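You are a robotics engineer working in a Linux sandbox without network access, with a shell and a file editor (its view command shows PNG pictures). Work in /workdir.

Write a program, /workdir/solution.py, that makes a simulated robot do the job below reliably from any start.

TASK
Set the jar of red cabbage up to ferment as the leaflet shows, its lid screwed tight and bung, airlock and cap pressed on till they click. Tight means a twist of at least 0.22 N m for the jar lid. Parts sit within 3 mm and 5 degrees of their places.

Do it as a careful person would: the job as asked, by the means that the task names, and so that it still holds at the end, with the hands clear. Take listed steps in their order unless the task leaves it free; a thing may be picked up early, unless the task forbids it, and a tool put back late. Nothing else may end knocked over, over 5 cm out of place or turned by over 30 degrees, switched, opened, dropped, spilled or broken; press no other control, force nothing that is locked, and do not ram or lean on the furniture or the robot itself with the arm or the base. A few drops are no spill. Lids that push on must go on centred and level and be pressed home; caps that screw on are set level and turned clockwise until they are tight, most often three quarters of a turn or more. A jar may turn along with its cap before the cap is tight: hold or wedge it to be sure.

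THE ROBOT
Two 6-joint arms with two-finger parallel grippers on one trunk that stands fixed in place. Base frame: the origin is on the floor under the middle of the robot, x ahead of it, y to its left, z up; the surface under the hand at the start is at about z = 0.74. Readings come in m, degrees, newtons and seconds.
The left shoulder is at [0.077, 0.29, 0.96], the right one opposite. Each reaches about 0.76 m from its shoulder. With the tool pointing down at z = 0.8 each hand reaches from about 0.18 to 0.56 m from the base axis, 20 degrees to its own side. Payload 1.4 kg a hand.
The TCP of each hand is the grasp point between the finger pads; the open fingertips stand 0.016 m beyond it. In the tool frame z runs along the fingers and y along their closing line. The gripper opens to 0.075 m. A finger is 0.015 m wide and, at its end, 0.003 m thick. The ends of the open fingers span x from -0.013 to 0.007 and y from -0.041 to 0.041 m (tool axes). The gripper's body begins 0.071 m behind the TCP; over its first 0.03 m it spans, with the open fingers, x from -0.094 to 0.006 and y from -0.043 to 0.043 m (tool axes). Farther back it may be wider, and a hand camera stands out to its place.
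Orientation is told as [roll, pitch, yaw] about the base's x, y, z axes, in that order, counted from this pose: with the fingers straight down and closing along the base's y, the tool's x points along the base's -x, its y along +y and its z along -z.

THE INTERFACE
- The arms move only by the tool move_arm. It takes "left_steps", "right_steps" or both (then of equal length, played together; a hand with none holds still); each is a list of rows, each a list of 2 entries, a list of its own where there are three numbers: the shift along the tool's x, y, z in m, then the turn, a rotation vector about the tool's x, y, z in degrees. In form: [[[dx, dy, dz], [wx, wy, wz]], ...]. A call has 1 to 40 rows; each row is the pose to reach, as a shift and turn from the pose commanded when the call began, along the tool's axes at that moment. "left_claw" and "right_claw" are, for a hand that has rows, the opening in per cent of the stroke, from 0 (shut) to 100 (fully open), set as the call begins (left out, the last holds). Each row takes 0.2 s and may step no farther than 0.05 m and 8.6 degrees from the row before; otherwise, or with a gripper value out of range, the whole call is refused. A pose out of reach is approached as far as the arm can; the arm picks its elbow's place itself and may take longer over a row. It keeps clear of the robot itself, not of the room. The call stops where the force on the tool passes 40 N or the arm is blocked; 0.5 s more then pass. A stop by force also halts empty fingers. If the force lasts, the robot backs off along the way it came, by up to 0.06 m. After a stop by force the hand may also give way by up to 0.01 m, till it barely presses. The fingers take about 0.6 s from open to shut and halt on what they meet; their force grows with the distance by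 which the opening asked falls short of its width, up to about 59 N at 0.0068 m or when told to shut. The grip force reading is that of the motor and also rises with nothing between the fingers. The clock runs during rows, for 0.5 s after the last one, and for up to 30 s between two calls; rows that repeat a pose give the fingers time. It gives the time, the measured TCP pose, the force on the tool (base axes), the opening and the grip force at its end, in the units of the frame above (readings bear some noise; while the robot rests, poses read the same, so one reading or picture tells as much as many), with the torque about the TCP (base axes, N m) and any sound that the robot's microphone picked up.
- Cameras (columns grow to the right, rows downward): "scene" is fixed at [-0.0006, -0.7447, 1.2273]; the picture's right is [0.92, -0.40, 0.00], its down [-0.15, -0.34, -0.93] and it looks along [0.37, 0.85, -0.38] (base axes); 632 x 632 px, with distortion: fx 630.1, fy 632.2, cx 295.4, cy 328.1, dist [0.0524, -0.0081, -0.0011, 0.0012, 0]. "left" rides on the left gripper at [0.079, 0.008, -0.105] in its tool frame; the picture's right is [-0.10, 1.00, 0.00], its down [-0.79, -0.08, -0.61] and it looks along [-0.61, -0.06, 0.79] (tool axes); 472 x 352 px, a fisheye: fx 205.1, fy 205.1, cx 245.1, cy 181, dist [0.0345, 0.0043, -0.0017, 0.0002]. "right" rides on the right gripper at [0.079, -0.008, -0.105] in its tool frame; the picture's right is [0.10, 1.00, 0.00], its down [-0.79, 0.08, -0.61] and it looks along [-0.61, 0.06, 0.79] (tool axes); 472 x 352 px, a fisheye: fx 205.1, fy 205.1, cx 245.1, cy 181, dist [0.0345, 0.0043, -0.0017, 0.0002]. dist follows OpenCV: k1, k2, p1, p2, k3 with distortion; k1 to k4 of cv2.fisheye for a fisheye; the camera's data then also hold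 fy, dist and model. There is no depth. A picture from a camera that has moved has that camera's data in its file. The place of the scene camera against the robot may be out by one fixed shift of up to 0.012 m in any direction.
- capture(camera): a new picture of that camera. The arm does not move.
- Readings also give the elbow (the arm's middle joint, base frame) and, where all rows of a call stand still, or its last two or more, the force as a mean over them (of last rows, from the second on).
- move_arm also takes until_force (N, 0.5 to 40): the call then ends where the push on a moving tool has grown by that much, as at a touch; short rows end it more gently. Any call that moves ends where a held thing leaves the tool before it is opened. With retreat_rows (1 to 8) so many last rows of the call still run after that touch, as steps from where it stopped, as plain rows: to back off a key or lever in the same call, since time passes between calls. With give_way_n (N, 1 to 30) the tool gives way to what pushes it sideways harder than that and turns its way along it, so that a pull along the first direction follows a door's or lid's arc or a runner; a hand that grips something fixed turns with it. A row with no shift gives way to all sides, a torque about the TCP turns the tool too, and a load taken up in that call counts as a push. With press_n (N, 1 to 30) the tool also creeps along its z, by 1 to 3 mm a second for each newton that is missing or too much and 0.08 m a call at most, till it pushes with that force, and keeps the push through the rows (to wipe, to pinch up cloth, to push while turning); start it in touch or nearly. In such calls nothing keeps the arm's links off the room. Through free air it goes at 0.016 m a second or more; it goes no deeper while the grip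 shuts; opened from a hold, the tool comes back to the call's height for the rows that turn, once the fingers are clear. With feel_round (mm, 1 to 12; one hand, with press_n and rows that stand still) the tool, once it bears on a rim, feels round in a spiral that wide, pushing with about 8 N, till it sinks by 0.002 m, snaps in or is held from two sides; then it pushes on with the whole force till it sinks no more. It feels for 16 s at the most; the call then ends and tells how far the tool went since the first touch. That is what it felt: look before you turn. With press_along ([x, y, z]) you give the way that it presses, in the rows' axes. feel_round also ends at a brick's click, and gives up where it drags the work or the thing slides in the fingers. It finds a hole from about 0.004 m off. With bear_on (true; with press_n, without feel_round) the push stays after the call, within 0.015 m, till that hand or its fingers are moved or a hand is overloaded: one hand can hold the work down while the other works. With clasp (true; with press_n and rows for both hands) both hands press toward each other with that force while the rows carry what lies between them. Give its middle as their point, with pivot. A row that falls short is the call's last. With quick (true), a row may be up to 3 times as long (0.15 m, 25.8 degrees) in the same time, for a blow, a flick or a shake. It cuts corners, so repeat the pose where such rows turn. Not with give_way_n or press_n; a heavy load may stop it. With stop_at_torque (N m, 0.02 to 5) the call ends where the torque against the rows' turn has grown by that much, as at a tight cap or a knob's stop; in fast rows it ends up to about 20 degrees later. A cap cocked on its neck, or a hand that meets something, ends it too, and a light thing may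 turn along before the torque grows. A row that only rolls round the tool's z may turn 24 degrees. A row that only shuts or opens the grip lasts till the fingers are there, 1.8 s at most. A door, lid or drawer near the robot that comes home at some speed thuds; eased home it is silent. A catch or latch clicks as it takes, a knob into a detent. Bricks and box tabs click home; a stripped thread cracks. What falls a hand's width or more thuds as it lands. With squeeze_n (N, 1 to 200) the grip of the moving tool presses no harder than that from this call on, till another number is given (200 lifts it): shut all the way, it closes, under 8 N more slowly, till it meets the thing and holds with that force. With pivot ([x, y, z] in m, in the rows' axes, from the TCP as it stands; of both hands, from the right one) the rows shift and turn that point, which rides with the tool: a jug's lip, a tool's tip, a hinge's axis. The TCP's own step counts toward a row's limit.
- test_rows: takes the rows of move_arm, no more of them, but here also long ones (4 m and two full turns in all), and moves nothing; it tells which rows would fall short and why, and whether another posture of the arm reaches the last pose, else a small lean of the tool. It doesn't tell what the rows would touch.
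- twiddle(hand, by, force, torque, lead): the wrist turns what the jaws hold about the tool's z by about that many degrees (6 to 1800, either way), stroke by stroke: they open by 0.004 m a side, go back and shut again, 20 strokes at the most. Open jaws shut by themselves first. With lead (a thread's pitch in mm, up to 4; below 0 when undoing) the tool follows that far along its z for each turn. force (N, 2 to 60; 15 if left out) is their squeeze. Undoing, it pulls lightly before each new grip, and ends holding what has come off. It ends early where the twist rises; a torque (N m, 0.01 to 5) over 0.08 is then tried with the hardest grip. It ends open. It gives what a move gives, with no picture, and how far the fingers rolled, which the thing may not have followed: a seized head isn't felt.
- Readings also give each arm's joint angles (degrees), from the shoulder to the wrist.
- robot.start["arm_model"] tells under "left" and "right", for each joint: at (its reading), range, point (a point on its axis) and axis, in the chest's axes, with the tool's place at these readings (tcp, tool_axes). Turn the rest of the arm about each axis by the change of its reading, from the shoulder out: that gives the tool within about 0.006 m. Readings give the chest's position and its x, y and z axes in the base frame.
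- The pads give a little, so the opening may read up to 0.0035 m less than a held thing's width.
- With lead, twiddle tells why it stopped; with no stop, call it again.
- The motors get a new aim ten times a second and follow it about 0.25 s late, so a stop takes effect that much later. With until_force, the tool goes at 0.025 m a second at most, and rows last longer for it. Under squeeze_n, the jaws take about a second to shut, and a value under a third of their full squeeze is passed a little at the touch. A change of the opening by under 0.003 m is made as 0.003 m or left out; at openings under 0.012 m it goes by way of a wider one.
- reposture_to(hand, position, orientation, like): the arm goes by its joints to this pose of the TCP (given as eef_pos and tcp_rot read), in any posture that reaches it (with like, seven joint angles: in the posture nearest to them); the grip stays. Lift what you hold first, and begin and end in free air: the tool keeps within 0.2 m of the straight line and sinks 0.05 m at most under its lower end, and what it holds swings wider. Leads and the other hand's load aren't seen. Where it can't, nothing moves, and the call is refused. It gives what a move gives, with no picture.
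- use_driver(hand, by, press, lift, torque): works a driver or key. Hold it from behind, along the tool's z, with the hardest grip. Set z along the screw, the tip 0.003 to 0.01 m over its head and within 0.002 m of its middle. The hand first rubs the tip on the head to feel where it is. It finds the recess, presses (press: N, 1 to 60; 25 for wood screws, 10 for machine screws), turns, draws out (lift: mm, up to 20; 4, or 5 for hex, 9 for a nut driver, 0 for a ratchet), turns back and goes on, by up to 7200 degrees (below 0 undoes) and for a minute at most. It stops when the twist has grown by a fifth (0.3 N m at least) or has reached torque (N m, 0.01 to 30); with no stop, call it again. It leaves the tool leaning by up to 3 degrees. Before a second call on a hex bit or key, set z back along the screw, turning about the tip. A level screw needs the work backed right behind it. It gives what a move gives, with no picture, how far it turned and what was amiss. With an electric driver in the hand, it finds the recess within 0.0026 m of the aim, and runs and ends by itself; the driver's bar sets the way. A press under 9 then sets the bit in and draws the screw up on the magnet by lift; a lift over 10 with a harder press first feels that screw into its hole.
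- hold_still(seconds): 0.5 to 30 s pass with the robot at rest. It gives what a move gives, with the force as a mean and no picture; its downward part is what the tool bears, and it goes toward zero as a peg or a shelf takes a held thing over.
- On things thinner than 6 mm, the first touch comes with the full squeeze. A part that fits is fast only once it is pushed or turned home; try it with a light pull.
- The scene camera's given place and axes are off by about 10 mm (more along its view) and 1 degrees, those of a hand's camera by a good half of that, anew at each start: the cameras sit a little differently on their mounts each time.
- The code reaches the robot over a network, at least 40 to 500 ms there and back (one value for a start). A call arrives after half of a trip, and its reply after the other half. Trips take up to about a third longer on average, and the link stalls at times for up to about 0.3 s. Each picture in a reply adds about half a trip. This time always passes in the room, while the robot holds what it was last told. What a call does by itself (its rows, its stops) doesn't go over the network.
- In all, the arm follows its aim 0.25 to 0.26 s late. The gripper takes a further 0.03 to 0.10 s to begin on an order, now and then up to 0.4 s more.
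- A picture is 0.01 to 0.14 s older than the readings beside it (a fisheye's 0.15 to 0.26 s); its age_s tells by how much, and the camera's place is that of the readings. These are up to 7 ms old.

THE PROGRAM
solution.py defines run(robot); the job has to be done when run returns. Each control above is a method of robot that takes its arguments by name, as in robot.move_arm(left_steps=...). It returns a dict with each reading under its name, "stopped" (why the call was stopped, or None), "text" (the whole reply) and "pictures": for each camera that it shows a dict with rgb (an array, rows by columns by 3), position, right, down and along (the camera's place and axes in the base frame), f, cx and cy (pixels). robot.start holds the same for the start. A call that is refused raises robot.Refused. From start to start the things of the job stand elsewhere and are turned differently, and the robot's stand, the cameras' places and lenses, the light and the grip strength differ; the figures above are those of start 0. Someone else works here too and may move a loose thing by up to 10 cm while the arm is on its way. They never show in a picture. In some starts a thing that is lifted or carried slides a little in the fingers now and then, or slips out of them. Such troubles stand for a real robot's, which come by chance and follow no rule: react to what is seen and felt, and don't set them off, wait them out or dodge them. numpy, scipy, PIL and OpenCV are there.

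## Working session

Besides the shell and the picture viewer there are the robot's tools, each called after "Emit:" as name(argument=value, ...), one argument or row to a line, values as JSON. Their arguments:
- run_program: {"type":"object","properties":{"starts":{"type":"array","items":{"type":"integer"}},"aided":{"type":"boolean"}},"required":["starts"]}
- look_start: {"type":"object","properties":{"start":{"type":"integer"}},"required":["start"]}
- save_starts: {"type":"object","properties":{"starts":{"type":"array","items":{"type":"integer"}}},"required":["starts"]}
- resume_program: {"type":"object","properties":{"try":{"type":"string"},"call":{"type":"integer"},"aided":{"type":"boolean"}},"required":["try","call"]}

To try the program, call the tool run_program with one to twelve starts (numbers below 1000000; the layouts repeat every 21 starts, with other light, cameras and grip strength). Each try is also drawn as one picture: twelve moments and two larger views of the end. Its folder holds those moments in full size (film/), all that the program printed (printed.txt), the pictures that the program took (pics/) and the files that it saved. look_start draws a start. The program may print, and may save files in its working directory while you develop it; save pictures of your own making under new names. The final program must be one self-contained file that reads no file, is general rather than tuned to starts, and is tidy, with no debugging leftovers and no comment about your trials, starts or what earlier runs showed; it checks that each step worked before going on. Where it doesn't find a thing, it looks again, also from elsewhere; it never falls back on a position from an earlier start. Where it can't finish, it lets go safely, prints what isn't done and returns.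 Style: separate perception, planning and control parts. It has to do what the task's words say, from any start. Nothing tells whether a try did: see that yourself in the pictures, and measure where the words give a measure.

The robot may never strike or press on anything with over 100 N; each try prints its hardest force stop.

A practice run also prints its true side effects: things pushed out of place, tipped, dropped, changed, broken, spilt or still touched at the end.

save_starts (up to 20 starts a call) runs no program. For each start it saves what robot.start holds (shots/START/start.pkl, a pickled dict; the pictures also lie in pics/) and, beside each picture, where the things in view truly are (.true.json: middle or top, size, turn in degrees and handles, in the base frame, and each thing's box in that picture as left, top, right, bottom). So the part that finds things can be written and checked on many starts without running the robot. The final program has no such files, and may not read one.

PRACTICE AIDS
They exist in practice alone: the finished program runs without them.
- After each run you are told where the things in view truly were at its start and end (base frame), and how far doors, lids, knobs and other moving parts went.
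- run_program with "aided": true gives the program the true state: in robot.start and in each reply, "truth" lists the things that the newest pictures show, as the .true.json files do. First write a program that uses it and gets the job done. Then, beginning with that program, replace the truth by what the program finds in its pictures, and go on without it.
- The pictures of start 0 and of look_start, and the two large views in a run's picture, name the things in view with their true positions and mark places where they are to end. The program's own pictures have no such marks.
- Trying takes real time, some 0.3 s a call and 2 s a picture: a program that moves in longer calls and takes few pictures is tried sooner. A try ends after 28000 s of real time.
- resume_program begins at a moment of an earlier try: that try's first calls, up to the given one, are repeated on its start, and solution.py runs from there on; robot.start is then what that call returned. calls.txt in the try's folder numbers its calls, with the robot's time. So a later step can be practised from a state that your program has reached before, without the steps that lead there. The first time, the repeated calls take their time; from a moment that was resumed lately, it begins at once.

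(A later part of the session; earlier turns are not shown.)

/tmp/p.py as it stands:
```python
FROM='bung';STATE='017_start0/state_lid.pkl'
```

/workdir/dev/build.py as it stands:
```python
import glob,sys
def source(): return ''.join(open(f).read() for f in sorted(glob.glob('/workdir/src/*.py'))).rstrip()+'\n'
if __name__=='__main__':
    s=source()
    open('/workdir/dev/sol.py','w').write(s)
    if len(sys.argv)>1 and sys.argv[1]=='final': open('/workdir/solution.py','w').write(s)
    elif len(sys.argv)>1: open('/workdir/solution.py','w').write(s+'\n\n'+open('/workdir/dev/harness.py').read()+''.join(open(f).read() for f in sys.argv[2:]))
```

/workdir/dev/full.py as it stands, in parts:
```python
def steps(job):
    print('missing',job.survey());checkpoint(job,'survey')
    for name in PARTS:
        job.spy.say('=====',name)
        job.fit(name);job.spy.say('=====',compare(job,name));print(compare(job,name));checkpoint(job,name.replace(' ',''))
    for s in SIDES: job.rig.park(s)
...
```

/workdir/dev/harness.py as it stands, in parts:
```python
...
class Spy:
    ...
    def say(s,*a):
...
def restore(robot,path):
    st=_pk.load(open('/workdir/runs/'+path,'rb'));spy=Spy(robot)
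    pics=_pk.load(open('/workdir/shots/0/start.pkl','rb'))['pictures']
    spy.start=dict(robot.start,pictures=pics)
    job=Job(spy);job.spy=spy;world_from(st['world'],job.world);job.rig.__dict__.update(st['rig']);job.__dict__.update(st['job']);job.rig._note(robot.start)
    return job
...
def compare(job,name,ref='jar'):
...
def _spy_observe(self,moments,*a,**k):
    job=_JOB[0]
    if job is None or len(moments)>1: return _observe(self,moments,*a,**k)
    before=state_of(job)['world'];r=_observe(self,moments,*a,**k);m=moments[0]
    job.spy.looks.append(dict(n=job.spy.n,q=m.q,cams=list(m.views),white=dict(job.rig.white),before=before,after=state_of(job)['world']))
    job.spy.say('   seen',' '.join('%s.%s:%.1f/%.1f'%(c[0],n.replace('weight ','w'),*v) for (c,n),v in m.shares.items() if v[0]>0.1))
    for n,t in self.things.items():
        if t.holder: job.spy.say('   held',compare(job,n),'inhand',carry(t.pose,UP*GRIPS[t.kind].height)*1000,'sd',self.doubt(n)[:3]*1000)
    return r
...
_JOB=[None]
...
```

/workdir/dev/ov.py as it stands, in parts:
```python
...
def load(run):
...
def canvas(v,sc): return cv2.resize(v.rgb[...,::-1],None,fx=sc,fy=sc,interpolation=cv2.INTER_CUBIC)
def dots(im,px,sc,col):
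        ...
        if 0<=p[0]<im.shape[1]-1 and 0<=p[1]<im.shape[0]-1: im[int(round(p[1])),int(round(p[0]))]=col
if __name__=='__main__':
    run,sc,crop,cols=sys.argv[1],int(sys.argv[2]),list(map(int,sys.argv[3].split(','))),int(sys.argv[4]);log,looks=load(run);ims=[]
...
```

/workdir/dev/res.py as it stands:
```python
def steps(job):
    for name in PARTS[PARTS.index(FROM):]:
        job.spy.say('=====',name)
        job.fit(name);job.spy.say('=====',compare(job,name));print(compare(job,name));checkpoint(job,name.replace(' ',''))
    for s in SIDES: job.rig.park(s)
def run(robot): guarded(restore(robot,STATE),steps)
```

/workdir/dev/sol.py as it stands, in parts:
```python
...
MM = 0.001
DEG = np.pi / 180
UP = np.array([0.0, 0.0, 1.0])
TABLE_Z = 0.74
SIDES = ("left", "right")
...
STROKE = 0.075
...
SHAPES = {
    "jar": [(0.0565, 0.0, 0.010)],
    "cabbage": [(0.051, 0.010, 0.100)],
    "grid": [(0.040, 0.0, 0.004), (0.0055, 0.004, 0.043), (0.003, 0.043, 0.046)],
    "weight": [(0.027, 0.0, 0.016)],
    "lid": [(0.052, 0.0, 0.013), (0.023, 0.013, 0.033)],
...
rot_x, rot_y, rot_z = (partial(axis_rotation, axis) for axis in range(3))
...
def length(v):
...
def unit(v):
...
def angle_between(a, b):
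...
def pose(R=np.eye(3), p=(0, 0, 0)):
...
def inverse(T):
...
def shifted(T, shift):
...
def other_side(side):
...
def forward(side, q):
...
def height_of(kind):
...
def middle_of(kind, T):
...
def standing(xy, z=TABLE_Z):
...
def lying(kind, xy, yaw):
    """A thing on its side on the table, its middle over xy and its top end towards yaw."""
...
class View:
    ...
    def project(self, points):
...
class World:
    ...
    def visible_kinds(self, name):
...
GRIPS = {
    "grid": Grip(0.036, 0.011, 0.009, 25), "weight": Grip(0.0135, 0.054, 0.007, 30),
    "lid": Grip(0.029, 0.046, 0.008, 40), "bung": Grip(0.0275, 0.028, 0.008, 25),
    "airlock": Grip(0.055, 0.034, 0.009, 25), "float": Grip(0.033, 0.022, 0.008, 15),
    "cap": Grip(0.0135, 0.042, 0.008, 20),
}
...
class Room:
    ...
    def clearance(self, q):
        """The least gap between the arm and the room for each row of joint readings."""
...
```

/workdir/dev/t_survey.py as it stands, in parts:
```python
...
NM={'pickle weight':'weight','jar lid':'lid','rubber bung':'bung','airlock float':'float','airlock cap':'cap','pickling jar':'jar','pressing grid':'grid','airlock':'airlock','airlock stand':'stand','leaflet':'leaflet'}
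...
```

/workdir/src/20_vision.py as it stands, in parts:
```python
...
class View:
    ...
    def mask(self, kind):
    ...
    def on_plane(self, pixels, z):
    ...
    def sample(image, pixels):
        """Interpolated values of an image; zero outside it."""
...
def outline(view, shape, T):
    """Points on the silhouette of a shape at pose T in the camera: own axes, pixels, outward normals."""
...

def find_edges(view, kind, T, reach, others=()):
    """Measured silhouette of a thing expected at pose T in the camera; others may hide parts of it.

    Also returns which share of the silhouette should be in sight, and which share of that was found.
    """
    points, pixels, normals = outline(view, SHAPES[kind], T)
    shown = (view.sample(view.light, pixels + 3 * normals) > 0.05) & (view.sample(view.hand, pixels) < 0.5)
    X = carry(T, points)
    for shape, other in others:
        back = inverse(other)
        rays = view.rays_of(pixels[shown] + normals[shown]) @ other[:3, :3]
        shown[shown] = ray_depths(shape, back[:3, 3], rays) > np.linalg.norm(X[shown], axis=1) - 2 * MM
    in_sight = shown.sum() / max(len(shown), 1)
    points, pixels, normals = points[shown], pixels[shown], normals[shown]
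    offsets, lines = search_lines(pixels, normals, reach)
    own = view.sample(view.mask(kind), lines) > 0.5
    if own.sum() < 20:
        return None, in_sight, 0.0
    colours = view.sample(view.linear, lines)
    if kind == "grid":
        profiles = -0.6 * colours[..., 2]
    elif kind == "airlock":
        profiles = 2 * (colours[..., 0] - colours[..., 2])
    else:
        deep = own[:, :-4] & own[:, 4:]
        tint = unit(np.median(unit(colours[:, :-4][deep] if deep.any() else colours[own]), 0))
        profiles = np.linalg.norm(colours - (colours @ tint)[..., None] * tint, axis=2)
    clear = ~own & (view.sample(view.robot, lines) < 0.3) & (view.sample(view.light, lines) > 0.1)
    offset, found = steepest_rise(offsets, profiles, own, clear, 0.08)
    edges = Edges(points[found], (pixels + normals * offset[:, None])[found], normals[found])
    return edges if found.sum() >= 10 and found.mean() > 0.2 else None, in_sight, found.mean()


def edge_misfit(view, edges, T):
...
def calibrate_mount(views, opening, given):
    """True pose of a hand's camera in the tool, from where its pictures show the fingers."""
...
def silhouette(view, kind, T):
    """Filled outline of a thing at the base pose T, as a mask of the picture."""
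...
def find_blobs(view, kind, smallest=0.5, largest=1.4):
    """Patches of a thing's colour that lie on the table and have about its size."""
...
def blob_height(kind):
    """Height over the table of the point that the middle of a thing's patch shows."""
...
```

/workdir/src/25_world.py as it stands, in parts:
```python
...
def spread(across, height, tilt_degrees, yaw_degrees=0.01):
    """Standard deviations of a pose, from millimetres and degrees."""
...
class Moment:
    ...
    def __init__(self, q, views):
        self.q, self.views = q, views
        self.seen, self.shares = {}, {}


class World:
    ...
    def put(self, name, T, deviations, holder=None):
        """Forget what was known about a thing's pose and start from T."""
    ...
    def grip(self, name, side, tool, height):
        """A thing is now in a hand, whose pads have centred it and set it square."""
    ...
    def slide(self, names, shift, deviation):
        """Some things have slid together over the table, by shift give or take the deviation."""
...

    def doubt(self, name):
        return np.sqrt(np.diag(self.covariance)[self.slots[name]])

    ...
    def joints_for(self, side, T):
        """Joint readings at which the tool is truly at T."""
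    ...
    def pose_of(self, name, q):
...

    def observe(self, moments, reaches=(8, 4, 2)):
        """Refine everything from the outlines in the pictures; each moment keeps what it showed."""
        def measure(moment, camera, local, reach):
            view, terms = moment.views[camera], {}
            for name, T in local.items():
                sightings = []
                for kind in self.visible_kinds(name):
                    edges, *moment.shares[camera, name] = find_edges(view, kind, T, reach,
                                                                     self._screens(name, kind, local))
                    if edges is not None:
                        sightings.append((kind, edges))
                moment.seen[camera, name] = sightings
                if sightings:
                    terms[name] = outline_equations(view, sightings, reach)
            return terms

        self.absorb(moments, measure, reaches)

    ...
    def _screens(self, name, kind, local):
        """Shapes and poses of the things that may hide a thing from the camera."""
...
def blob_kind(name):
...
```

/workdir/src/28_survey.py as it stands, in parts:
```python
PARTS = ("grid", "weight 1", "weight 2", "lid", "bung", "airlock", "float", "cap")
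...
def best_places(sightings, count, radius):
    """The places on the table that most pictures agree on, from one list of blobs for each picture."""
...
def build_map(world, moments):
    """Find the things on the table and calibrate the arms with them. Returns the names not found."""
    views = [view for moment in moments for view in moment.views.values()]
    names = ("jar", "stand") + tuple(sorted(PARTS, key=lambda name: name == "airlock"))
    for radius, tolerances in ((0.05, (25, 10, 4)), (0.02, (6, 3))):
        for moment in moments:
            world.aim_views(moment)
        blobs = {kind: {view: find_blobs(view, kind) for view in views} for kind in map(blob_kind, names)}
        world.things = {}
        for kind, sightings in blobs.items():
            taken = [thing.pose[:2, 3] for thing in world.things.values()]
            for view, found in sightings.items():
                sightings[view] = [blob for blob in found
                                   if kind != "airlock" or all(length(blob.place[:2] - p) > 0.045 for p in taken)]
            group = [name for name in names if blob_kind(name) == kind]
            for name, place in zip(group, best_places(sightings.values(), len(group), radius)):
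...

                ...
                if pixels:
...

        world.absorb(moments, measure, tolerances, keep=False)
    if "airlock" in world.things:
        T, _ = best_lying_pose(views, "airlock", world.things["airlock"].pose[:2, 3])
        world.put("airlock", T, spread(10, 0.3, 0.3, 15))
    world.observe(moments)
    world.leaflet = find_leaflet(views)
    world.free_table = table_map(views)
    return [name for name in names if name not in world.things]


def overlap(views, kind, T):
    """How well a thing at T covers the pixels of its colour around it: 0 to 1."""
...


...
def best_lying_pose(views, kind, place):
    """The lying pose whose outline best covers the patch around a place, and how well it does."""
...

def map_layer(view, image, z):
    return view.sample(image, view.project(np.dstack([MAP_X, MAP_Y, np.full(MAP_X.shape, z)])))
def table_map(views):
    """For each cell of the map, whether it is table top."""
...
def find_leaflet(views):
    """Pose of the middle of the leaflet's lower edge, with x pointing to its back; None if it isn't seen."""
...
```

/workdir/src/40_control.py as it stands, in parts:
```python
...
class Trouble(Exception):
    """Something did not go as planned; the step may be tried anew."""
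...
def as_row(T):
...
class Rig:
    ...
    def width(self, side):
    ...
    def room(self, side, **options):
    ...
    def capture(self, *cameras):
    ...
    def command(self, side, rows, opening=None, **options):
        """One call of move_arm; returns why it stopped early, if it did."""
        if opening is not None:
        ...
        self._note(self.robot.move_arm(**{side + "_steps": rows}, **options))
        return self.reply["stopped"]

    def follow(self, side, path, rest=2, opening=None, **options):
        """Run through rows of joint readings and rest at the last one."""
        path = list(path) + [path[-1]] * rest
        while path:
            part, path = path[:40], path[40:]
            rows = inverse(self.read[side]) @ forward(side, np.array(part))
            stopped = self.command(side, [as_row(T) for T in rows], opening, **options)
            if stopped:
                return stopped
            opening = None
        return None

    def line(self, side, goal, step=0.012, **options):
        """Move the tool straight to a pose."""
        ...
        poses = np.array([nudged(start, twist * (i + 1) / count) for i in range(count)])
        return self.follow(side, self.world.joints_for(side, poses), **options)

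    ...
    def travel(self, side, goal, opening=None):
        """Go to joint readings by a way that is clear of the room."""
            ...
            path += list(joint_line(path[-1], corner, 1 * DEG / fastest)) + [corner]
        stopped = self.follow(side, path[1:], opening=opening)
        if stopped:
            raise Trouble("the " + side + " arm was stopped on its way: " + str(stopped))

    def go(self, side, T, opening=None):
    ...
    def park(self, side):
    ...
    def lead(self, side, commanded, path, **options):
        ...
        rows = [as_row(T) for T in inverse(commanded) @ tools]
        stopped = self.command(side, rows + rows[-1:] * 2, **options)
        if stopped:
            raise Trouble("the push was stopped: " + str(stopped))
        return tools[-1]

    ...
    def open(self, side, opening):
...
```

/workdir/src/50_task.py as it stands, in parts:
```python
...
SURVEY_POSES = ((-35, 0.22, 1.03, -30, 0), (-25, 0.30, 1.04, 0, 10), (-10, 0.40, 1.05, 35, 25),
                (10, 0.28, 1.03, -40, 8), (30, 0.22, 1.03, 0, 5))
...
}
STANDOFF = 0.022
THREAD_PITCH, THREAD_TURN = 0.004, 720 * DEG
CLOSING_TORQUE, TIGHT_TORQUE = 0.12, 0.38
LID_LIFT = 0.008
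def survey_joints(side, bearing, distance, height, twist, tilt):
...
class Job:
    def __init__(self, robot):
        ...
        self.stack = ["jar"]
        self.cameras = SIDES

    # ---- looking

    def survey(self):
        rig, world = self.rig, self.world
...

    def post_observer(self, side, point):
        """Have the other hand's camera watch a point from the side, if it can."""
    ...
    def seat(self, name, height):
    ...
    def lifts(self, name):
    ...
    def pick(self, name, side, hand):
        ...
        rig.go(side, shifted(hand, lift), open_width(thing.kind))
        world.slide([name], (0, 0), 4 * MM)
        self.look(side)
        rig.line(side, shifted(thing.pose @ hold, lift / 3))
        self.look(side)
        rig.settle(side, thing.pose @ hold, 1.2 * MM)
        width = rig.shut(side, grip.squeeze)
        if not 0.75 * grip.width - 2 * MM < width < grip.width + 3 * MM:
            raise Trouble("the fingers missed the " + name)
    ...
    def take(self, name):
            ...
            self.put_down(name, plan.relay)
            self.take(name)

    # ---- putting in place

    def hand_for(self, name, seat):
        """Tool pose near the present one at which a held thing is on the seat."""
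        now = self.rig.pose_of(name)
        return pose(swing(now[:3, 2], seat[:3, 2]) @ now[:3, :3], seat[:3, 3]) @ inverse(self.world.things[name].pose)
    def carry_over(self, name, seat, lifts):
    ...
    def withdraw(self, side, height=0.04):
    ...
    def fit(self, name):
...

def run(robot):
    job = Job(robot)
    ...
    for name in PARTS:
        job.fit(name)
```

```bash
cd /workdir; python3 - <<'E'
p='src/20_vision.py';s=open(p).read()
s=s.replace('''    Also returns which share of the silhouette should be in sight, and which share of that was found.
    """''','''    Also returns how many of its points should be in sight and how many of these were found.
    """''')
s=s.replace('''    in_sight = shown.sum() / max(len(shown), 1)
''','')
s=s.replace("        return None, in_sight, 0.0\n","        return None, (len(points), 0)\n")
s=s.replace("    return edges if found.sum() >= 10 and found.mean() > 0.2 else None, in_sight, found.mean()","    return edges if found.sum() >= 10 and found.mean() > 0.2 else None, (len(points), found.sum())")
open(p,'w').write(s)

p='src/25_world.py';s=open(p).read()
s=s.replace('''        self.seen, self.shares = {}, {}
''','''        self.seen, self.counts = {}, {}

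    def evidence(self, name):
        """How many points of a thing's outline should have been in sight, and how many were found."""
        return sum((counts for (_, other, _), counts in self.counts.items() if other == name), np.zeros(2))

    def shows(self, name):
        return any(found >= max(15, 0.45 * expected)
                   for (_, other, _), (expected, found) in self.counts.items() if other == name)

    def misses(self, name):
        expected, found = self.evidence(name)
        return expected > 40 and found < 0.15 * expected
''')
s=s.replace('''                    edges, *moment.shares[camera, name] = find_edges(view, kind, T, reach,
                                                                     self._screens(name, kind, local))
''','''                    edges, counts = find_edges(view, kind, T, reach, self._screens(name, kind, local))
                    moment.counts[camera, name, kind] = np.array(counts)
''')
s=s.replace("def observe(self, moments, reaches=(8, 4, 2)):","def observe(self, moments, reaches=(12, 6, 3, 2)):")
open(p,'w').write(s)

p='src/28_survey.py';s=open(p).read()
s=s.replace('''    if "airlock" in world.things:
        T, _ = best_lying_pose(views, "airlock", world.things["airlock"].pose[:2, 3])
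        world.put("airlock", T, spread(10, 0.3, 0.3, 15))
    world.observe(moments)
    world.leaflet = find_leaflet(views)
    world.free_table = table_map(views)
    return [name for name in names if name not in world.things]
''','''    world.things.pop("airlock", None)
    world.observe(moments)
    world.leaflet = find_leaflet(views)
    world.free_table = table_map(views)


def find_on_table(world, name, views):
    """The resting pose of a thing that best fits the patches of its colour; None if none does."""
    kind = blob_kind(name)
    taken = [middle_of(thing.kind, thing.pose)[:2] for other, thing in world.things.items()
             if other != name and thing.holder is None and thing.kind in LOOKALIKES.get(kind, ())]
    sightings = {view: [blob for blob in find_blobs(view, kind, 0.45, 1.7)
                        if all(length(blob.place[:2] - place) > 0.035 for place in taken)] for view in views}
    best, found = 0.45, None
    for place in best_places(sightings.values(), 2, 0.02):
        patches = [(view, blob) for view, blobs in sightings.items() for blob in blobs
                   if length(blob.place[:2] - place) < 0.025]
        patches = sorted(patches, key=lambda patch: -patch[1].region.sum())[:5]
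        for T, likelihood in resting_poses(kind, place) if patches else ():
            T, score = match_patches(kind, T, patches)
            if score * likelihood > best:
                best, found = score * likelihood, T
    return found


LOOKALIKES = {"airlock": ("weight", "grid"), "weight": ("weight",), "grid": ("airlock",), "lid": ("jar",)}


def resting_poses(kind, place):
    """The ways in which a thing may rest at a place, each with a weight for how likely it is."""
    if kind != "airlock":
        yield standing(place), 1.0
    if kind in ("bung", "airlock", "lid"):
        yield pose(rot_x(np.pi), np.r_[place, TABLE_Z + height_of(kind)]), 0.93
    if kind in ("bung", "airlock", "float", "cap", "weight"):
        for yaw in np.arange(0, 360 if len(SHAPES[kind]) > 1 else 180, 12) * DEG:
            yield lying(kind, place, yaw), 1.0 if kind == "airlock" else 0.93


def match_patches(kind, T, patches):
    """Slide a pose over the table till its silhouettes lie on the patches; also how well they then agree."""
    shifts, height = [], TABLE_Z + blob_height(kind)
    for view, blob in patches:
        rows, columns = np.nonzero(silhouette(view, kind, T))
        if len(rows):
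            shifts.append(blob.place - view.on_plane([columns.mean(), rows.mean()], height))
    T = shifted(T, np.median(shifts, 0))
    shapes = [(silhouette(view, kind, T) & ~view.robot, blob.region) for view, blob in patches]
    return T, np.mean([(shape & region).sum() / (shape | region).sum() for shape, region in shapes])
''')
a=s.index('def overlap(views');b=s.index('def map_layer')
s=s[:a]+s[b:]
s=s.replace('''    """Find the things on the table and calibrate the arms with them. Returns the names not found."""''','''    """Find the things that stand on the table, and calibrate the arms with them."""''')
s=s.replace('''    names = ("jar", "stand") + tuple(sorted(PARTS, key=lambda name: name == "airlock"))
''','''    names = [name for name in ("jar", "stand") + PARTS if name != "airlock"]
''')
s=s.replace('''            taken = [thing.pose[:2, 3] for thing in world.things.values()]
            for view, found in sightings.items():
                sightings[view] = [blob for blob in found
                                   if kind != "airlock" or all(length(blob.place[:2] - p) > 0.045 for p in taken)]
''','')
s=s.replace('''    world.things.pop("airlock", None)
''','')
open(p,'w').write(s)

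p='src/40_control.py';s=open(p).read()
s=s.replace('''        """One call of move_arm; returns why it stopped early, if it did."""''','''        """One call of move_arm."""''')
s=s.replace('''        return self.reply["stopped"]

    def follow''','''        if self.reply["stopped"]:
            raise Trouble("the " + side + " arm was stopped: " + str(self.reply["stopped"]))

    def follow''')
s=s.replace('''        path = list(path) + [path[-1]] * rest
        while path:
            part, path = path[:40], path[40:]
            rows = inverse(self.read[side]) @ forward(side, np.array(part))
            stopped = self.command(side, [as_row(T) for T in rows], opening, **options)
            if stopped:
                return stopped
            opening = None
        return None
''','''        path = list(path) + [path[-1]] * rest
        while path:
            tools, path = forward(side, np.array(path[:40])), path[40:]
            self.command(side, [as_row(T) for T in inverse(self.read[side]) @ tools], opening, **options)
            if length(self.read[side][:3, 3] - tools[-1, :3, 3]) > 0.03:
                raise Trouble("the " + side + " arm didn't get where it should")
            opening = None
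''')
s=s.replace("        return self.follow(side, self.world.joints_for(side, poses), **options)","        self.follow(side, self.world.joints_for(side, poses), **options)")
s=s.replace('''        stopped = self.follow(side, path[1:], opening=opening)
        if stopped:
            raise Trouble("the " + side + " arm was stopped on its way: " + str(stopped))
''','''        self.follow(side, path[1:], opening=opening)
''')
s=s.replace('''        stopped = self.command(side, rows + rows[-1:] * 2, **options)
        if stopped:
            raise Trouble("the push was stopped: " + str(stopped))
''','''        self.command(side, rows + rows[-1:] * 2, **options)
''')
open(p,'w').write(s)

p='src/50_task.py';s=open(p).read()
a=s.index('    def survey(self):');b=s.index('    def post_observer')
s=s[:a]+'''    def scan(self, side):
        """Pictures of the table from several poses of one arm."""
        rig, moments = self.rig, []
        if self.world.held_by(other_side(side)) is None:
            rig.park(other_side(side))
        for values in SURVEY_POSES:
            q = survey_joints(side, *values)
            if rig.room(side).clearance(q)[0] > 0.02:
                rig.travel(side, q, STROKE)
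                moments.append(rig.capture(side))
        rig.park(side)
        return moments

    def survey(self):
        rig, world = self.rig, self.world
        moments = [self.first] + self.scan("left") + self.scan("right")
        for side in SIDES:
            views = [moment.views[side] for moment in moments if side in moment.views]
            world.mounts[side] = calibrate_mount(views, rig.width(side), rig.given_mounts[side])
        build_map(world, moments)
        self.locate(moments)

    def search(self):
        """Look over the table with the hands that are free."""
        moments = [moment for side in SIDES if self.world.held_by(side) is None for moment in self.scan(side)]
        self.world.observe(moments)
        self.locate(moments)

    def locate(self, moments):
        """Find the loose things that these pictures don't show where they were thought to be."""
        world = self.world
        views = [view for moment in moments for view in moment.views.values()]
        for name in ("jar",) + PARTS:
            thing = world.things.get(name)
            loose = name not in self.stack[1:] and (thing is None or thing.holder is None)
            if loose and sum(moment.shows(name) for moment in moments) < 2:
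                T = find_on_table(world, name, views)
                if T is not None and name == "jar" and thing is not None:
                    world.slide(self.stack, (T - thing.pose)[:2, 3], 10 * MM)
                elif T is not None:
                    world.put(name, T, spread(10, 0.3, 0.3, 0.01 if abs(T[2, 2]) > 0.8 else 15))
        world.observe(moments)
        self.lost = {name for name in ("jar",) + PARTS if name not in self.stack[1:] + list(map(world.held_by, SIDES))
                     and not any(moment.shows(name) for moment in moments)}

    def look(self, *cameras):
        moment = self.rig.capture(*(cameras or self.cameras))
        self.world.observe([moment])
        return moment

    def sight(self, names, *cameras):
        """Look, and make sure that one of these things is where it was thought to be."""
        moment = self.look(*cameras)
        if not any(moment.shows(name) for name in names):
            self.lost.add(names[0])
            raise Trouble("the " + names[0] + " isn't where it was")

'''+s[b:]
s=s.replace('''        self.cameras = SIDES

    # ---- looking''','''        self.lost = set()
        self.cameras = SIDES

    # ---- looking''')
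s=s.replace('''        world.slide([name], (0, 0), 4 * MM)
        self.look(side)
        rig.line(side, shifted(thing.pose @ hold, lift / 3))
        self.look(side)
''','''        world.slide([name], (0, 0), 4 * MM)
        self.sight([name], side)
        rig.line(side, shifted(thing.pose @ hold, lift / 3))
        self.sight([name], side)
''')
s=s.replace('''        self.take(name)
        side = world.things[name].holder
        self.carry_over(name, self.seat(name, fit.lowest), self.lifts(name))
        self.post_observer(side, self.seat(name, fit.entry)[:3, 3])
        world.slide(self.stack, (0, 0), 3 * MM)
        self.look()
''','''        if self.lost & {name, "jar"}:
            self.search()
        if self.lost & {name, "jar"}:
            raise Trouble("the " + " and ".join(self.lost) + " can't be found")
        if world.things[name].holder is None:
            self.take(name)
        side = world.things[name].holder
        self.carry_over(name, self.seat(name, fit.lowest), self.lifts(name))
        self.post_observer(side, self.seat(name, fit.entry)[:3, 3])
        world.slide(self.stack, (0, 0), 3 * MM)
        self.sight(self.stack)
''')
a=s.index('def run(robot):')
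s=s[:a].rstrip()+'''

    # ---- trouble

    def recover(self):
        """Get both hands into free air, and note what they have lost."""
        rig, world = self.rig, self.world
        for side in SIDES:
            name = world.held_by(side)
            if name and not is_gripped(world.things[name].kind, rig.width(side)):
                world.put(name, standing(rig.pose_of(name)[:2, 3]), spread(1, 1, 1))
                self.lost.add(name)
            if world.held_by(side) is None and rig.opening[side] == 0:
                rig.open(side, min(rig.width(side) + 0.02, STROKE))
            if rig.room(side).clearance(rig.q[side])[0] < 0.03:
                self.withdraw(side, 0.05)

    def complete(self, name):
        for _ in range(ATTEMPTS):
            try:
                return self.fit(name)
            except Trouble as trouble:
                print(name + ":", trouble)
                self.recover()
        raise Trouble("the " + name + " is not in place")


def is_gripped(kind, width):
    return 0.75 * GRIPS[kind].width - 2 * MM < width < GRIPS[kind].width + 3 * MM


def run(robot):
    job = Job(robot)
    job.survey()
    for name in PARTS:
        job.complete(name)
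'''
s=s.replace("if not 0.75 * grip.width - 2 * MM < width < grip.width + 3 * MM:","if not is_gripped(thing.kind, width):")
s=s.replace("STANDOFF = 0.022\n","STANDOFF = 0.022\nATTEMPTS = 4\n")
open(p,'w').write(s)

p='src/25_world.py';s=open(p).read()
s=s.replace('''    def doubt(self, name):''','''    def held_by(self, side):
        return next((name for name, thing in self.things.items() if thing.holder == side), None)

    def doubt(self, name):''')
open(p,'w').write(s)

p='dev/harness.py';s=open(p).read()
s=s.replace("""' '.join('%s.%s:%.1f/%.1f'%(c[0],n.replace('weight ','w'),*v) for (c,n),v in m.shares.items() if v[0]>0.1))""","""' '.join('%s.%s:%d/%d'%(c[0],n.replace('weight ','w') if k!='cabbage' else 'cab',v[1],v[0]) for (c,n,k),v in m.counts.items() if v[0]>15))""")
s=s.replace("job=Job(spy);job.spy=spy;world_from","job=Job(spy);job.spy=spy;job.lost=set();world_from")
s+='''
_print=print
def print(*a,**k):
    _print(*a,**k)
    if _JOB[0] is not None and 'file' not in k: _JOB[0].spy.say('!!',*a)
'''
open(p,'w').write(s)
for p in('dev/res.py','dev/full.py'):
    s=open(p).read().replace('job.fit(name)','job.complete(name)').replace(";print(compare(job,name))","").replace("print('missing',job.survey())","job.survey();job.spy.say('lost',job.lost)");open(p,'w').write(s)
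E
grep -n "checkpoint" runs/018_start0/trace.txt;  echo "FROM='float';STATE='018_start0/state_airlock.pkl'" > /tmp/p.py; python3 dev/build.py dev /tmp/p.py dev/res.py; sed -n '95,150p' runs/018_start0/trace.txt | cut -c1-190
```

```text
65:== checkpoint bung 47
135:== checkpoint airlock 99
#68 capture right
   seen l.lid:0.6/0.4 l.bung:0.5/0.8 l.airlock:1.0/0.0 r.jar:0.3/0.2 r.lid:0.9/0.6 r.bung:0.5/0.8 r.float:0.3/0.6 r.airlock:0.8/0.1
   held airlock true[  1.   0. 232.] tilt3 est[  1.9  -0.2 230.5] tilt0.3 err[ 0.9 -0.2 -1.5] inhand [1.5 0.1 7.2] sd [1.  1.  1.1]
#69 t538 move l n3 d[ 0.3 -0.6 -1.3]  -> p[504.   80.  992.1] F[ 1.1 -0.4 -0.2] M[-0.02, -0.01, -0.02] w32.8 g23  
#70 t540 move l n3 d[-1.5  0.1  1.3]  -> p[505.1  79.  994.5] F[-1.   0.3  0. ] M[-0.05, -0.01, 0.0] w32.8 g23  
#71 capture left
#72 capture right
   seen l.lid:0.6/0.4 l.bung:0.5/0.9 l.airlock:1.0/0.0 r.jar:0.3/0.2 r.lid:0.9/0.6 r.bung:0.5/0.8 r.float:0.2/0.9 r.airlock:0.8/0.0
   held airlock true[  2.   0. 233.] tilt3 est[  2.4   0.1 232.1] tilt0.3 err[ 0.4  0.1 -0.9] inhand [1.5 0.1 7.2] sd [1.  1.  1.1]
#73 t542 move l n7 d[12.9 -0.2  0.1]  -> p[504.5  79.3 985.1] F[ 0.9 -0.6  0.7] M[-0.02, -0.01, 0.05] w32.8 g23  
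#74 capture left
#75 capture right
   seen l.lid:0.7/0.5 l.bung:0.4/0.9 l.airlock:0.9/0.0 r.jar:0.3/0.2 r.lid:0.9/0.7 r.bung:0.5/0.8 r.float:0.2/0.8 r.airlock:0.7/0.1
   held airlock true[  1.   0. 224.] tilt3 est[  1.9  -0.2 223.1] tilt0.7 err[ 0.9 -0.2 -0.9] inhand [1.6 0.1 7.2] sd [1.  1.  1.1]
#76 t544 move l n3 d[0. 0. 0.] {'squeeze_n': 40, 'left_claw': 0.0} -> p[504.4  79.3 985.3] F[ 1.1 -0.7 -0.2] M[-0.06, -0.02, 0.0] w32.6 g35  
#77 t546 move l n3 d[ 3.   0.1 -0.6]  -> p[504.2  79.4 984.9] F[ 1.4 -1.2  1. ] M[-0.04, -0.07, 0.01] w32.6 g34  
#78 t547 move l n3 d[ 3.   0.1 -0.6]  -> p[504.8  79.4 984.3] F[ 0.2 -0.6  0.3] M[-0.03, -0.06, 0.01] w32.6 g35  
#79 t548 move l n3 d[ 3.   0.1 -0.4]  -> p[504.3  79.5 983.9] F[ 3.  -1.9  1.4] M[-0.08, -0.07, 0.02] w32.6 g34  
#80 t550 move l n3 d[ 3.   0.1 -0.7]  -> p[504.2  79.4 983.7] F[ 3.4 -1.7  0.8] M[-0.09, -0.13, -0.01] w32.6 g34  
#81 t551 move l n3 d[ 2.9  0.1 -0.2]  -> p[504.3  79.4 983.5] F[ 1.9 -0.7  1.7] M[-0.07, -0.11, -0.02] w32.6 g35  
#82 t552 move l n3 d[ 8.   0.2 -1.8]  -> p[503.8  79.6 982.7] F[ 4.6 -2.   1.8] M[-0.13, -0.27, -0.01] w32.6 g35  
#83 t554 move l n3 d[ 7.8  0.4 -0.6]  -> p[504.   79.5 980.7] F[ 3.9 -1.8  2.7] M[-0.14, -0.25, -0.01] w32.6 g34  
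#84 t555 move l n3 d[ 7.9  0.3 -0.8]  -> p[503.7  79.8 977.1] F[ 4.6 -2.   3.5] M[-0.16, -0.26, -0.02] w32.6 g34  
#85 t556 move l n3 d[7.7 0.4 0.2]  -> p[503.9  80.6 971.2] F[ 4.2 -2.5  4. ] M[-0.15, -0.3, -0.03] w32.6 g34  
#86 t557 move l n3 d[7.4 0.4 1.4]  -> p[503.6  80.5 966.7] F[ 4.5 -2.3  4.8] M[-0.17, -0.32, -0.04] w32.6 g34  
#87 t559 move l n3 d[7.5 0.4 0.7]  -> p[503.3  80.3 963.7] F[-0.7  0.1  8.2] M[-0.04, -0.05, -0.02] w32.6 g35  
#88 t560 move l n3 d[ 8.   0.2 -1.9]  -> p[502.7  80.4 962.4] F[ 1.2 -0.5  9.1] M[-0.1, -0.15, 0.03] w32.6 g34  
#89 t561 move l n3 d[ 7.9  0.2 -1.3]  -> p[502.8  80.  961.6] F[-1.1  0.2 10.2] M[-0.08, -0.14, 0.03] w32.6 g34  
#90 t562 move l n3 d[ 8.   0.2 -1.7]  -> p[502.4  80.2 960.8] F[-0.1 -0.  11.9] M[-0.05, -0.13, -0.03] w32.6 g35  
#91 t564 move l n3 d[ 8.1  0.2 -2. ]  -> p[501.9  80.9 960.3] F[ 3.5 -1.5 10.8] M[-0.18, -0.29, -0.03] w32.6 g34  
#92 t565 move l n3 d[ 7.7  0.3 -0.4]  -> p[501.3  80.9 958.6] F[-0.  -0.3 14.7] M[-0.03, -0.09, 0.02] w32.6 g35  
#93 t566 move l n3 d[ 8.4  0.1 -2.9]  -> p[500.1  81.6 957. ] F[ 4.4 -2.4 12.5] M[-0.18, -0.33, -0.01] w32.6 g34  
#94 t568 move l n3 d[7.1 0.4 1.5]  -> p[499.3  80.8 952.6] F[-3.   2.  16.4] M[-0.19, -0.28, -0.03] w32.6 g34  {'heard': 'snap'}
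#95 t570 move l n9 d[-105.2   -5.    -3.2]  -> p[505.   79.8 966.9] F[-4.8  2.2  0.9] M[0.11, 0.13, 0.0] w32.6 g35  
#96 t572 move l n2 d[0. 0. 0.] {'left_claw': 53.33} -> p[505.3  79.4 967.9] F[-1.3  0.4  1. ] M[0.0, 0.0, 0.0] w39.6 g0  
#97 t573 move l n6 d[-38.7  -2.3  -5.1]  -> p[ 505.9   78.5 1007.3] F[ 0.2  0.1 -0.8] M[0.0, 0.02, -0.01] w39.6 g0  
#98 capture left
#99 capture right
   seen l.lid:0.5/0.4 l.bung:0.2/0.7 l.airlock:0.8/0.3 r.jar:0.3/0.2 r.lid:0.9/0.6 r.bung:0.2/0.6 r.float:0.2/0.8 r.airlock:0.8/0.2
===== airlock true[  0.   0. 205.] tilt0 est[  0.2   0.3 206.1] tilt0.1 err[0.2 0.3 1.1]
== checkpoint airlock 99
===== float
#100 t580 move r n23 d[ 159.3   39.9 -499.5]  -> p[ 226.2 -496.8 1060.6] F[-0.2 -0.1 -0.7] M[0.02, 0.0, 0.01] w74.3 g0  
#101 t584 move l n16 d[ 222.6 -126.4 -199.9] {'left_claw': 50.67} -> p[241.8  70.8 819.6] F[ 0.6 -0.3 -0.5] M[-0.02, 0.0, 0.0] w39.6 g0  
#102 capture left
   seen l.jar:0.4/0.8 l.lid:0.4/0.7 l.bung:0.1/0.0 l.float:1.0/0.0 l.cap:0.4/0.6
#103 t586 move l n5 d[15.1  0.3 20.4]  -> p[240.6  71.4 795.2] F[ 0.2 -0.   0.8] M[0.05, 0.01, 0.04] w39.6 g0  
#104 capture left
   seen l.jar:0.4/0.9 l.lid:0.4/0.4 l.float:1.0/0.0 l.cap:0.4/0.6
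#105 t588 move l n4 d[ 7.6  0.6 11.2]  -> p[240.7  70.7 781.9] F[0.3 0.2 1. ] M[0.0, 0.03, 0.02] w39.6 g0  
#106 t591 move l n3 d[0. 0. 0.] {'squeeze_n': 15, 'left_claw': 0.0} -> p[241.5  71.  781.5] F[-0.1 -0.1 -0.1] M[-0.03, -0.01, -0.03] w0.0 g45  
```

```bash
cd /workdir; python3 dev/ov.py 018_start0 2 110,0,380,260 4 72 99 | tail -1; grep -n "capture" runs/018_start0/trace.txt | sed -n '16,24p'
```

```text
69:#50 capture left
72:#52 capture left
77:#56 capture left
82:#59 capture left
83:#60 capture right
88:#63 capture left
89:#64 capture right
94:#67 capture left
95:#68 capture right
```

View /workdir/pics/m.png

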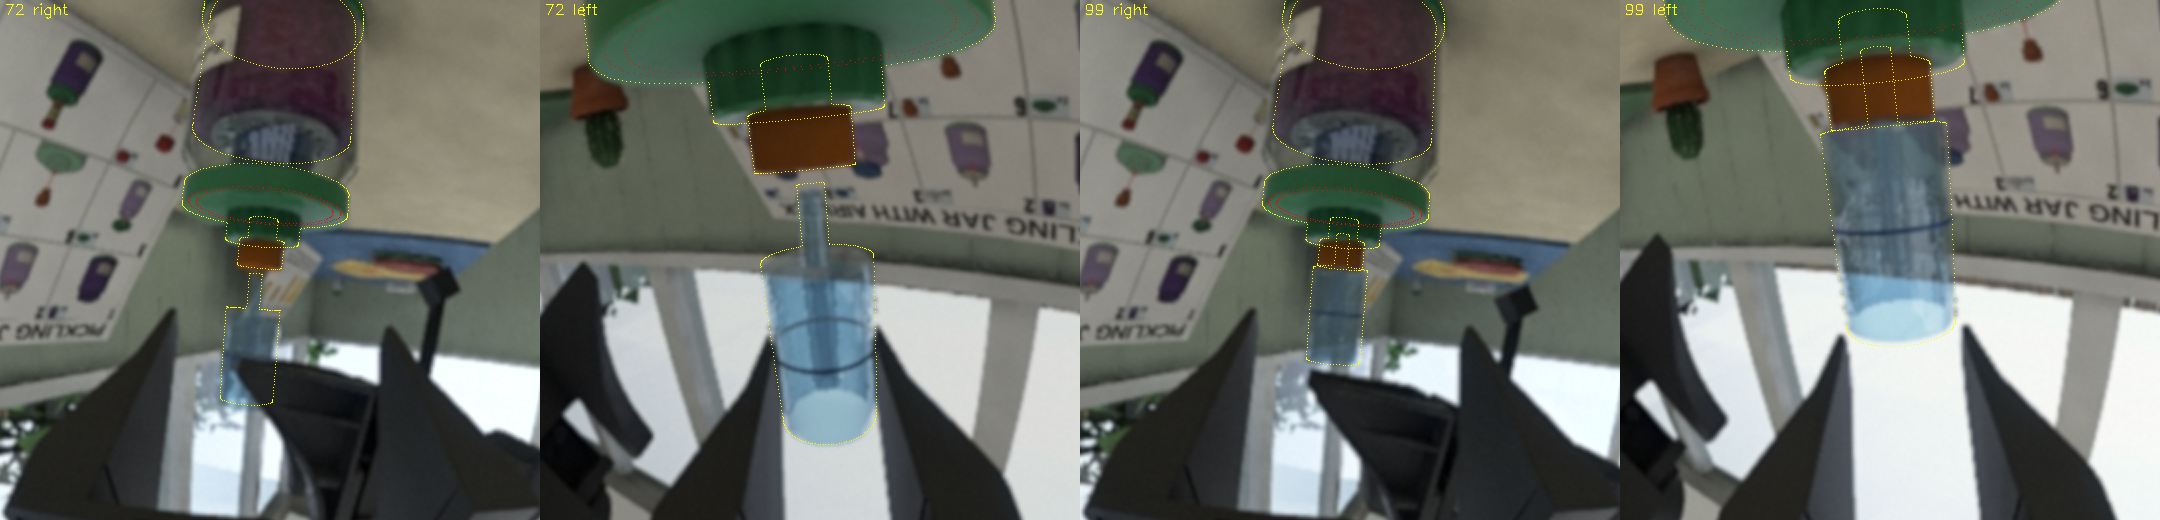

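```bash
cd /workdir; python3 dev/build.py; cat > /tmp/a.py <<'E'
import sys
sys.path.insert(0,'/workdir/dev')
from ov import *
log,looks=load('018_start0')
ims=[]
for n in (52,56,72,99):
    w,m=moment(log,looks[n])
    for c,v in m.views.items():
        L=np.log(v.linear+0.01);f=L[...,0]-L[...,2]
        p=v.project(middle_of('airlock',w.pose_of('airlock',m.q))).astype(int)
        x0,y0=np.clip(p[0]-55,0,362),np.clip(p[1]-85,0,182)
        a=v.rgb[y0:y0+170,x0:x0+110,::-1];b=cv2.applyColorMap(np.clip((f[y0:y0+170,x0:x0+110]+1.6)*128,0,255).astype(np.uint8),cv2.COLORMAP_TURBO)
        ims.append(cv2.resize(np.vstack([a,b]),None,fx=2.5,fy=2.5,interpolation=cv2.INTER_CUBIC))
cv2.imwrite('/workdir/pics/m.png',np.hstack(ims))
E
python3 /tmp/a.py
```

```text
(no output)
```

View /workdir/pics/m.png

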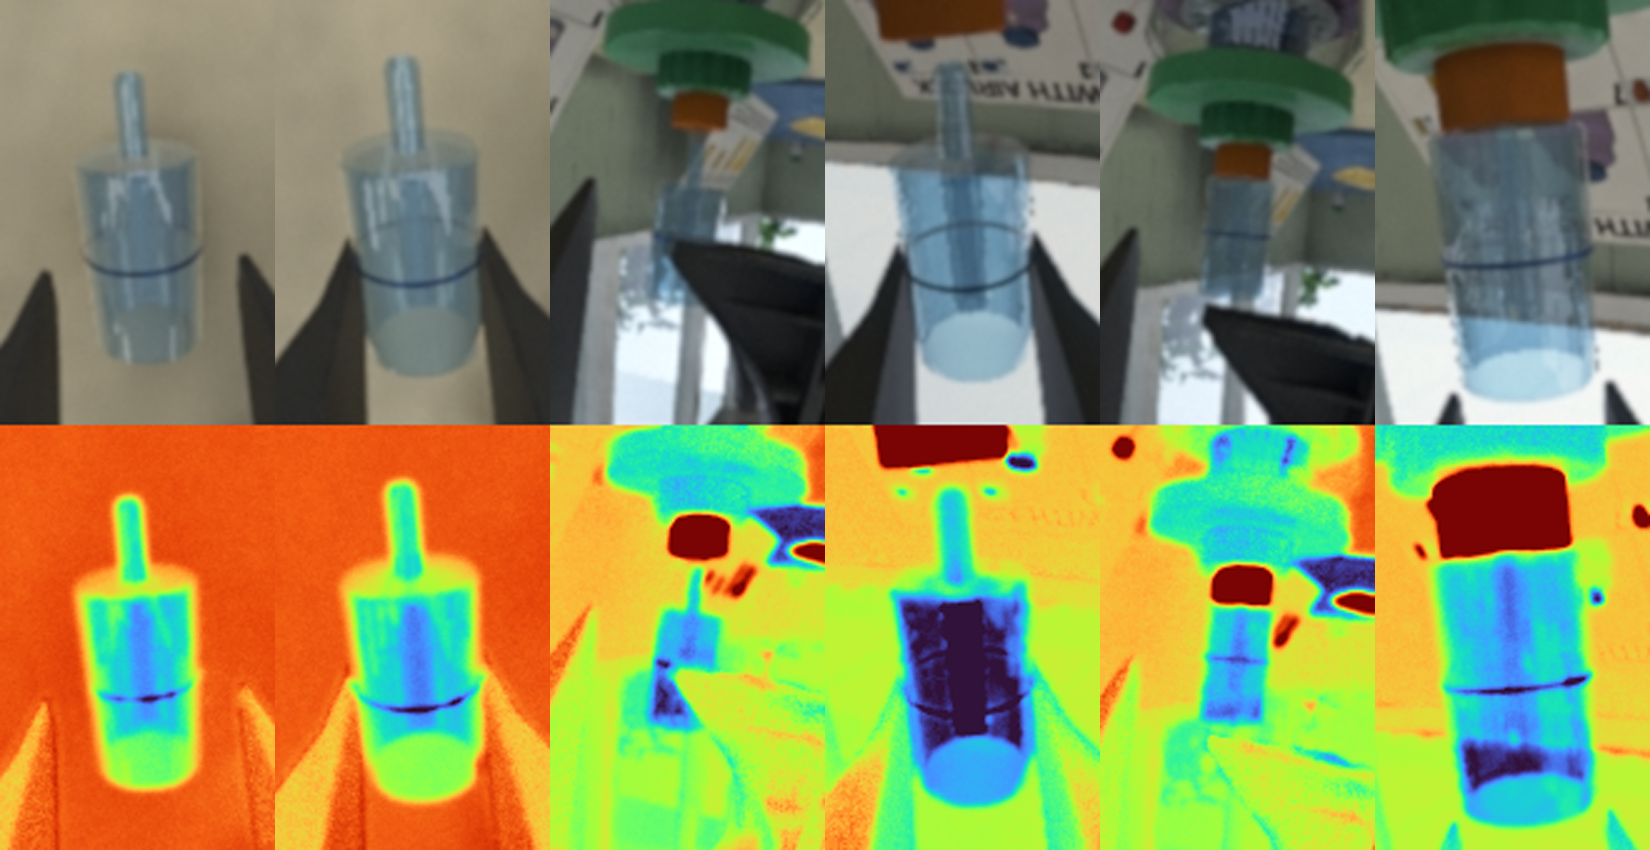

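```bash
cd /workdir; python3 - <<'E'
p='src/20_vision.py';s=open(p).read()
a=s.index('    own = view.sample(view.mask(kind), lines) > 0.5\n');b=s.index('    clear = ~own &')
s=s[:a]+'''    if len(points) < 10:
        return None, (len(points), 0)
    profiles, own = edge_profiles(view, kind, lines)
'''+s[b:]
s=s.replace('''def find_edges(''','''def edge_profiles(view, kind, lines):
    """Along each line of pixels, a value that rises where a thing ends, and which pixels are the thing's."""
    colours = view.sample(view.linear, lines)
    if kind == "airlock":
        warmth = np.log((colours[..., 0] + 0.01) / (colours[..., 2] + 0.01))
        step = warmth - np.median(warmth[:, -4:], 1, keepdims=True)
        return 0.4 * np.clip(step, -0.45, 0.1), (step < -0.2) & (warmth < -0.25)
    own = view.sample(view.mask(kind), lines) > 0.5
    if kind == "grid" or not own.any():
        return -0.6 * colours[..., 2], own
    deep = own[:, :-4] & own[:, 4:]
    tint = unit(np.median(unit(colours[:, :-4][deep] if deep.any() else colours[own]), 0))
    return np.linalg.norm(colours - (colours @ tint)[..., None] * tint, axis=2), own


def find_edges(''')
open(p,'w').write(s)
E
python3 dev/build.py; cat > dev/relook.py <<'E'
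import sys
sys.path.insert(0,'/workdir/dev')
from ov import *
from t_survey import NM
def true_of(log,n,w,q,name):
    k=w.things[name].kind;m=middle_of(k,w.pose_of(name,q));c=[x for x in log[n][2].get('truth',[]) if NM.get(x['name'])==k]
    return min(c,key=lambda x:np.linalg.norm(np.array(x['centre'])-m)) if c else None
if __name__=='__main__':
    run,name,sc,crop=sys.argv[1],sys.argv[2],int(sys.argv[3]),list(map(int,sys.argv[4].split(',')));log,looks=load(run);ims=[]
    for n in map(int,sys.argv[5:]):
        w,m=moment(log,looks[n],'before');w.observe([m]);T=w.pose_of(name,m.q);t=true_of(log,n,w,m.q,name);j=true_of(log,n,w,m.q,'jar')
        print(n,{k[0][0]+k[2]:tuple(map(int,v)) for k,v in m.counts.items() if k[1]==name},'est',(middle_of(w.things[name].kind,T)-w.things['jar'].pose[:3,3])*1000,'tilt %.1f'%(angle_between(T[:3,2],UP)/DEG),'true',t and j and ((np.array(t['centre'])-np.r_[j['centre'][:2],.74])*1000,t['tilt']))
        for c,v in m.views.items():
            im=canvas(v,sc);Tc=inverse(v.pose)@T
            for k in w.visible_kinds(name): dots(im,outline(v,SHAPES[k],Tc)[1],sc,(0,255,255))
            for k,e in m.seen.get((c,name),[]): dots(im,e.pixels,sc,(0,0,255));print('   ',c,k,'misfit med %.2f mad %.2f'%(np.median(edge_misfit(v,e,Tc)),np.median(np.abs(edge_misfit(v,e,Tc)))))
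            p=v.project(middle_of(w.things[name].kind,T)).astype(int);x0,y0=np.clip(p[0]-crop[0]//2,0,472-crop[0]),np.clip(p[1]-crop[1]//2,0,352-crop[1])
            im=im[y0*sc:(y0+crop[1])*sc,x0*sc:(x0+crop[0])*sc].copy();cv2.putText(im,f'{n} {c}',(4,14),0,0.5,(0,255,255),1);ims.append(im)
    cv2.imwrite('/workdir/pics/m.png',np.hstack(ims))
E
python3 dev/relook.py 018_start0 airlock 3 100,170 52 56 60 75 99
```

```text
52 {'lairlock': (238, 166)} est [-142.5  -33.6   16.7] tilt 89.9 true (array([-141.,  -33.,   17.]), 90)
    left airlock misfit med 0.62 mad 0.74
56 {'lairlock': (244, 189)} est [-142.9  -33.3   66.2] tilt 88.7 true (array([-141.,  -33.,   66.]), 90)
    left airlock misfit med 0.19 mad 0.47
60 {'rairlock': (128, 115), 'lairlock': (254, 195)} est [  0.5  -2.9 250.6] tilt 1.9 true (array([ -1.,  -2., 249.]), 1)
    right airlock misfit med 0.68 mad 0.78
    left airlock misfit med 0.04 mad 0.46
75 {'rairlock': (117, 103), 'lairlock': (230, 155)} est [  2.6  -0.8 224.6] tilt 1.2 true (array([  1.,   0., 224.]), 3)
    right airlock misfit med 0.46 mad 0.76
    left airlock misfit med -0.12 mad 0.62
99 {'rairlock': (112, 83), 'lairlock': (189, 139)} est [  0.4   0.2 205.1] tilt 0.2 true (array([  0.,   0., 205.]), 0)
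    right airlock misfit med 0.23 mad 0.73
    left airlock misfit med 0.64 mad 0.81
```

View /workdir/pics/m.png

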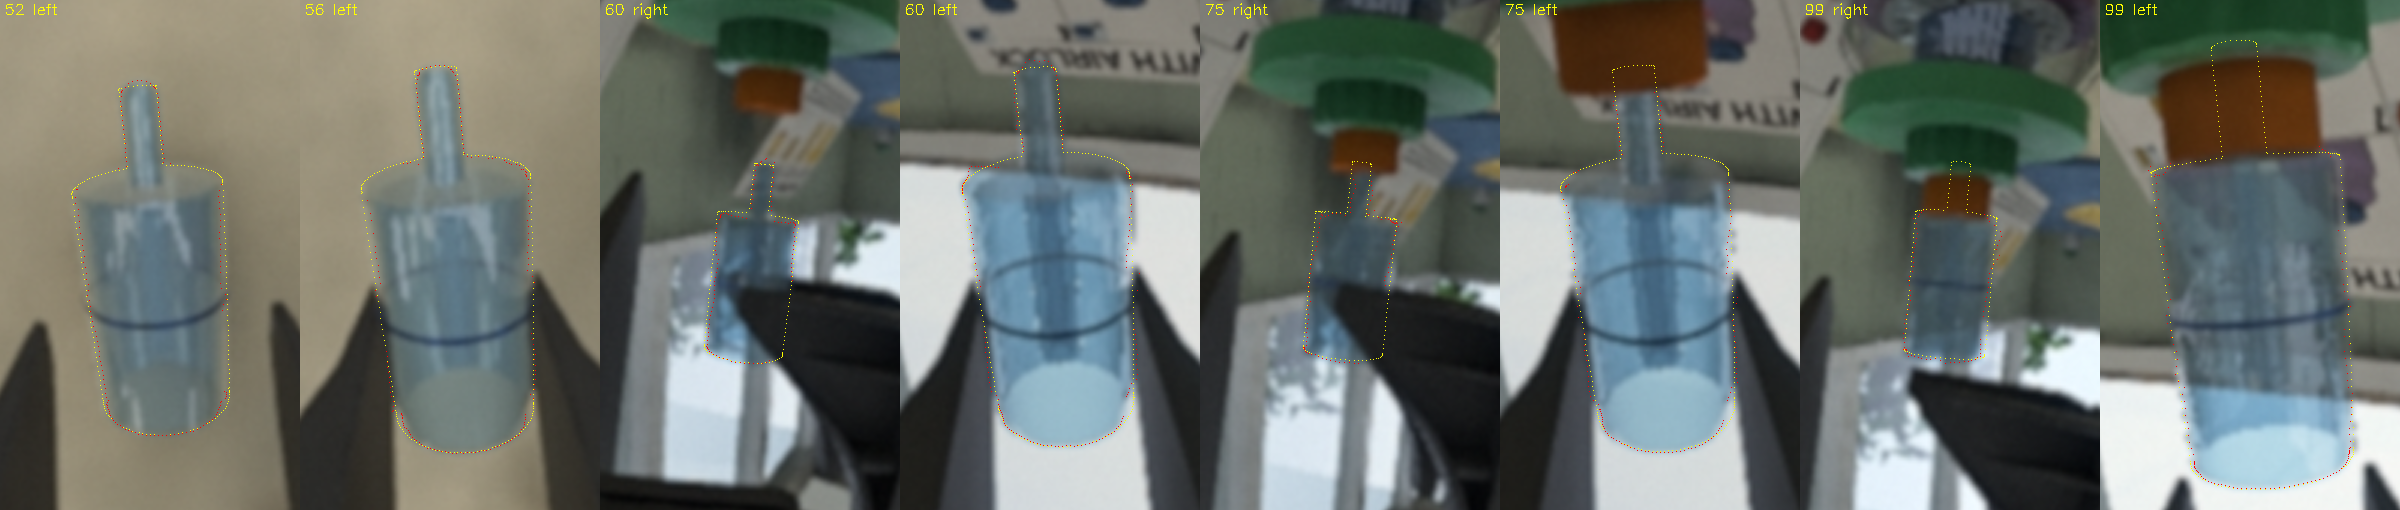

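```bash
cd /workdir; python3 dev/build.py dev /tmp/p.py dev/res.py
```

```text
(no output)
```

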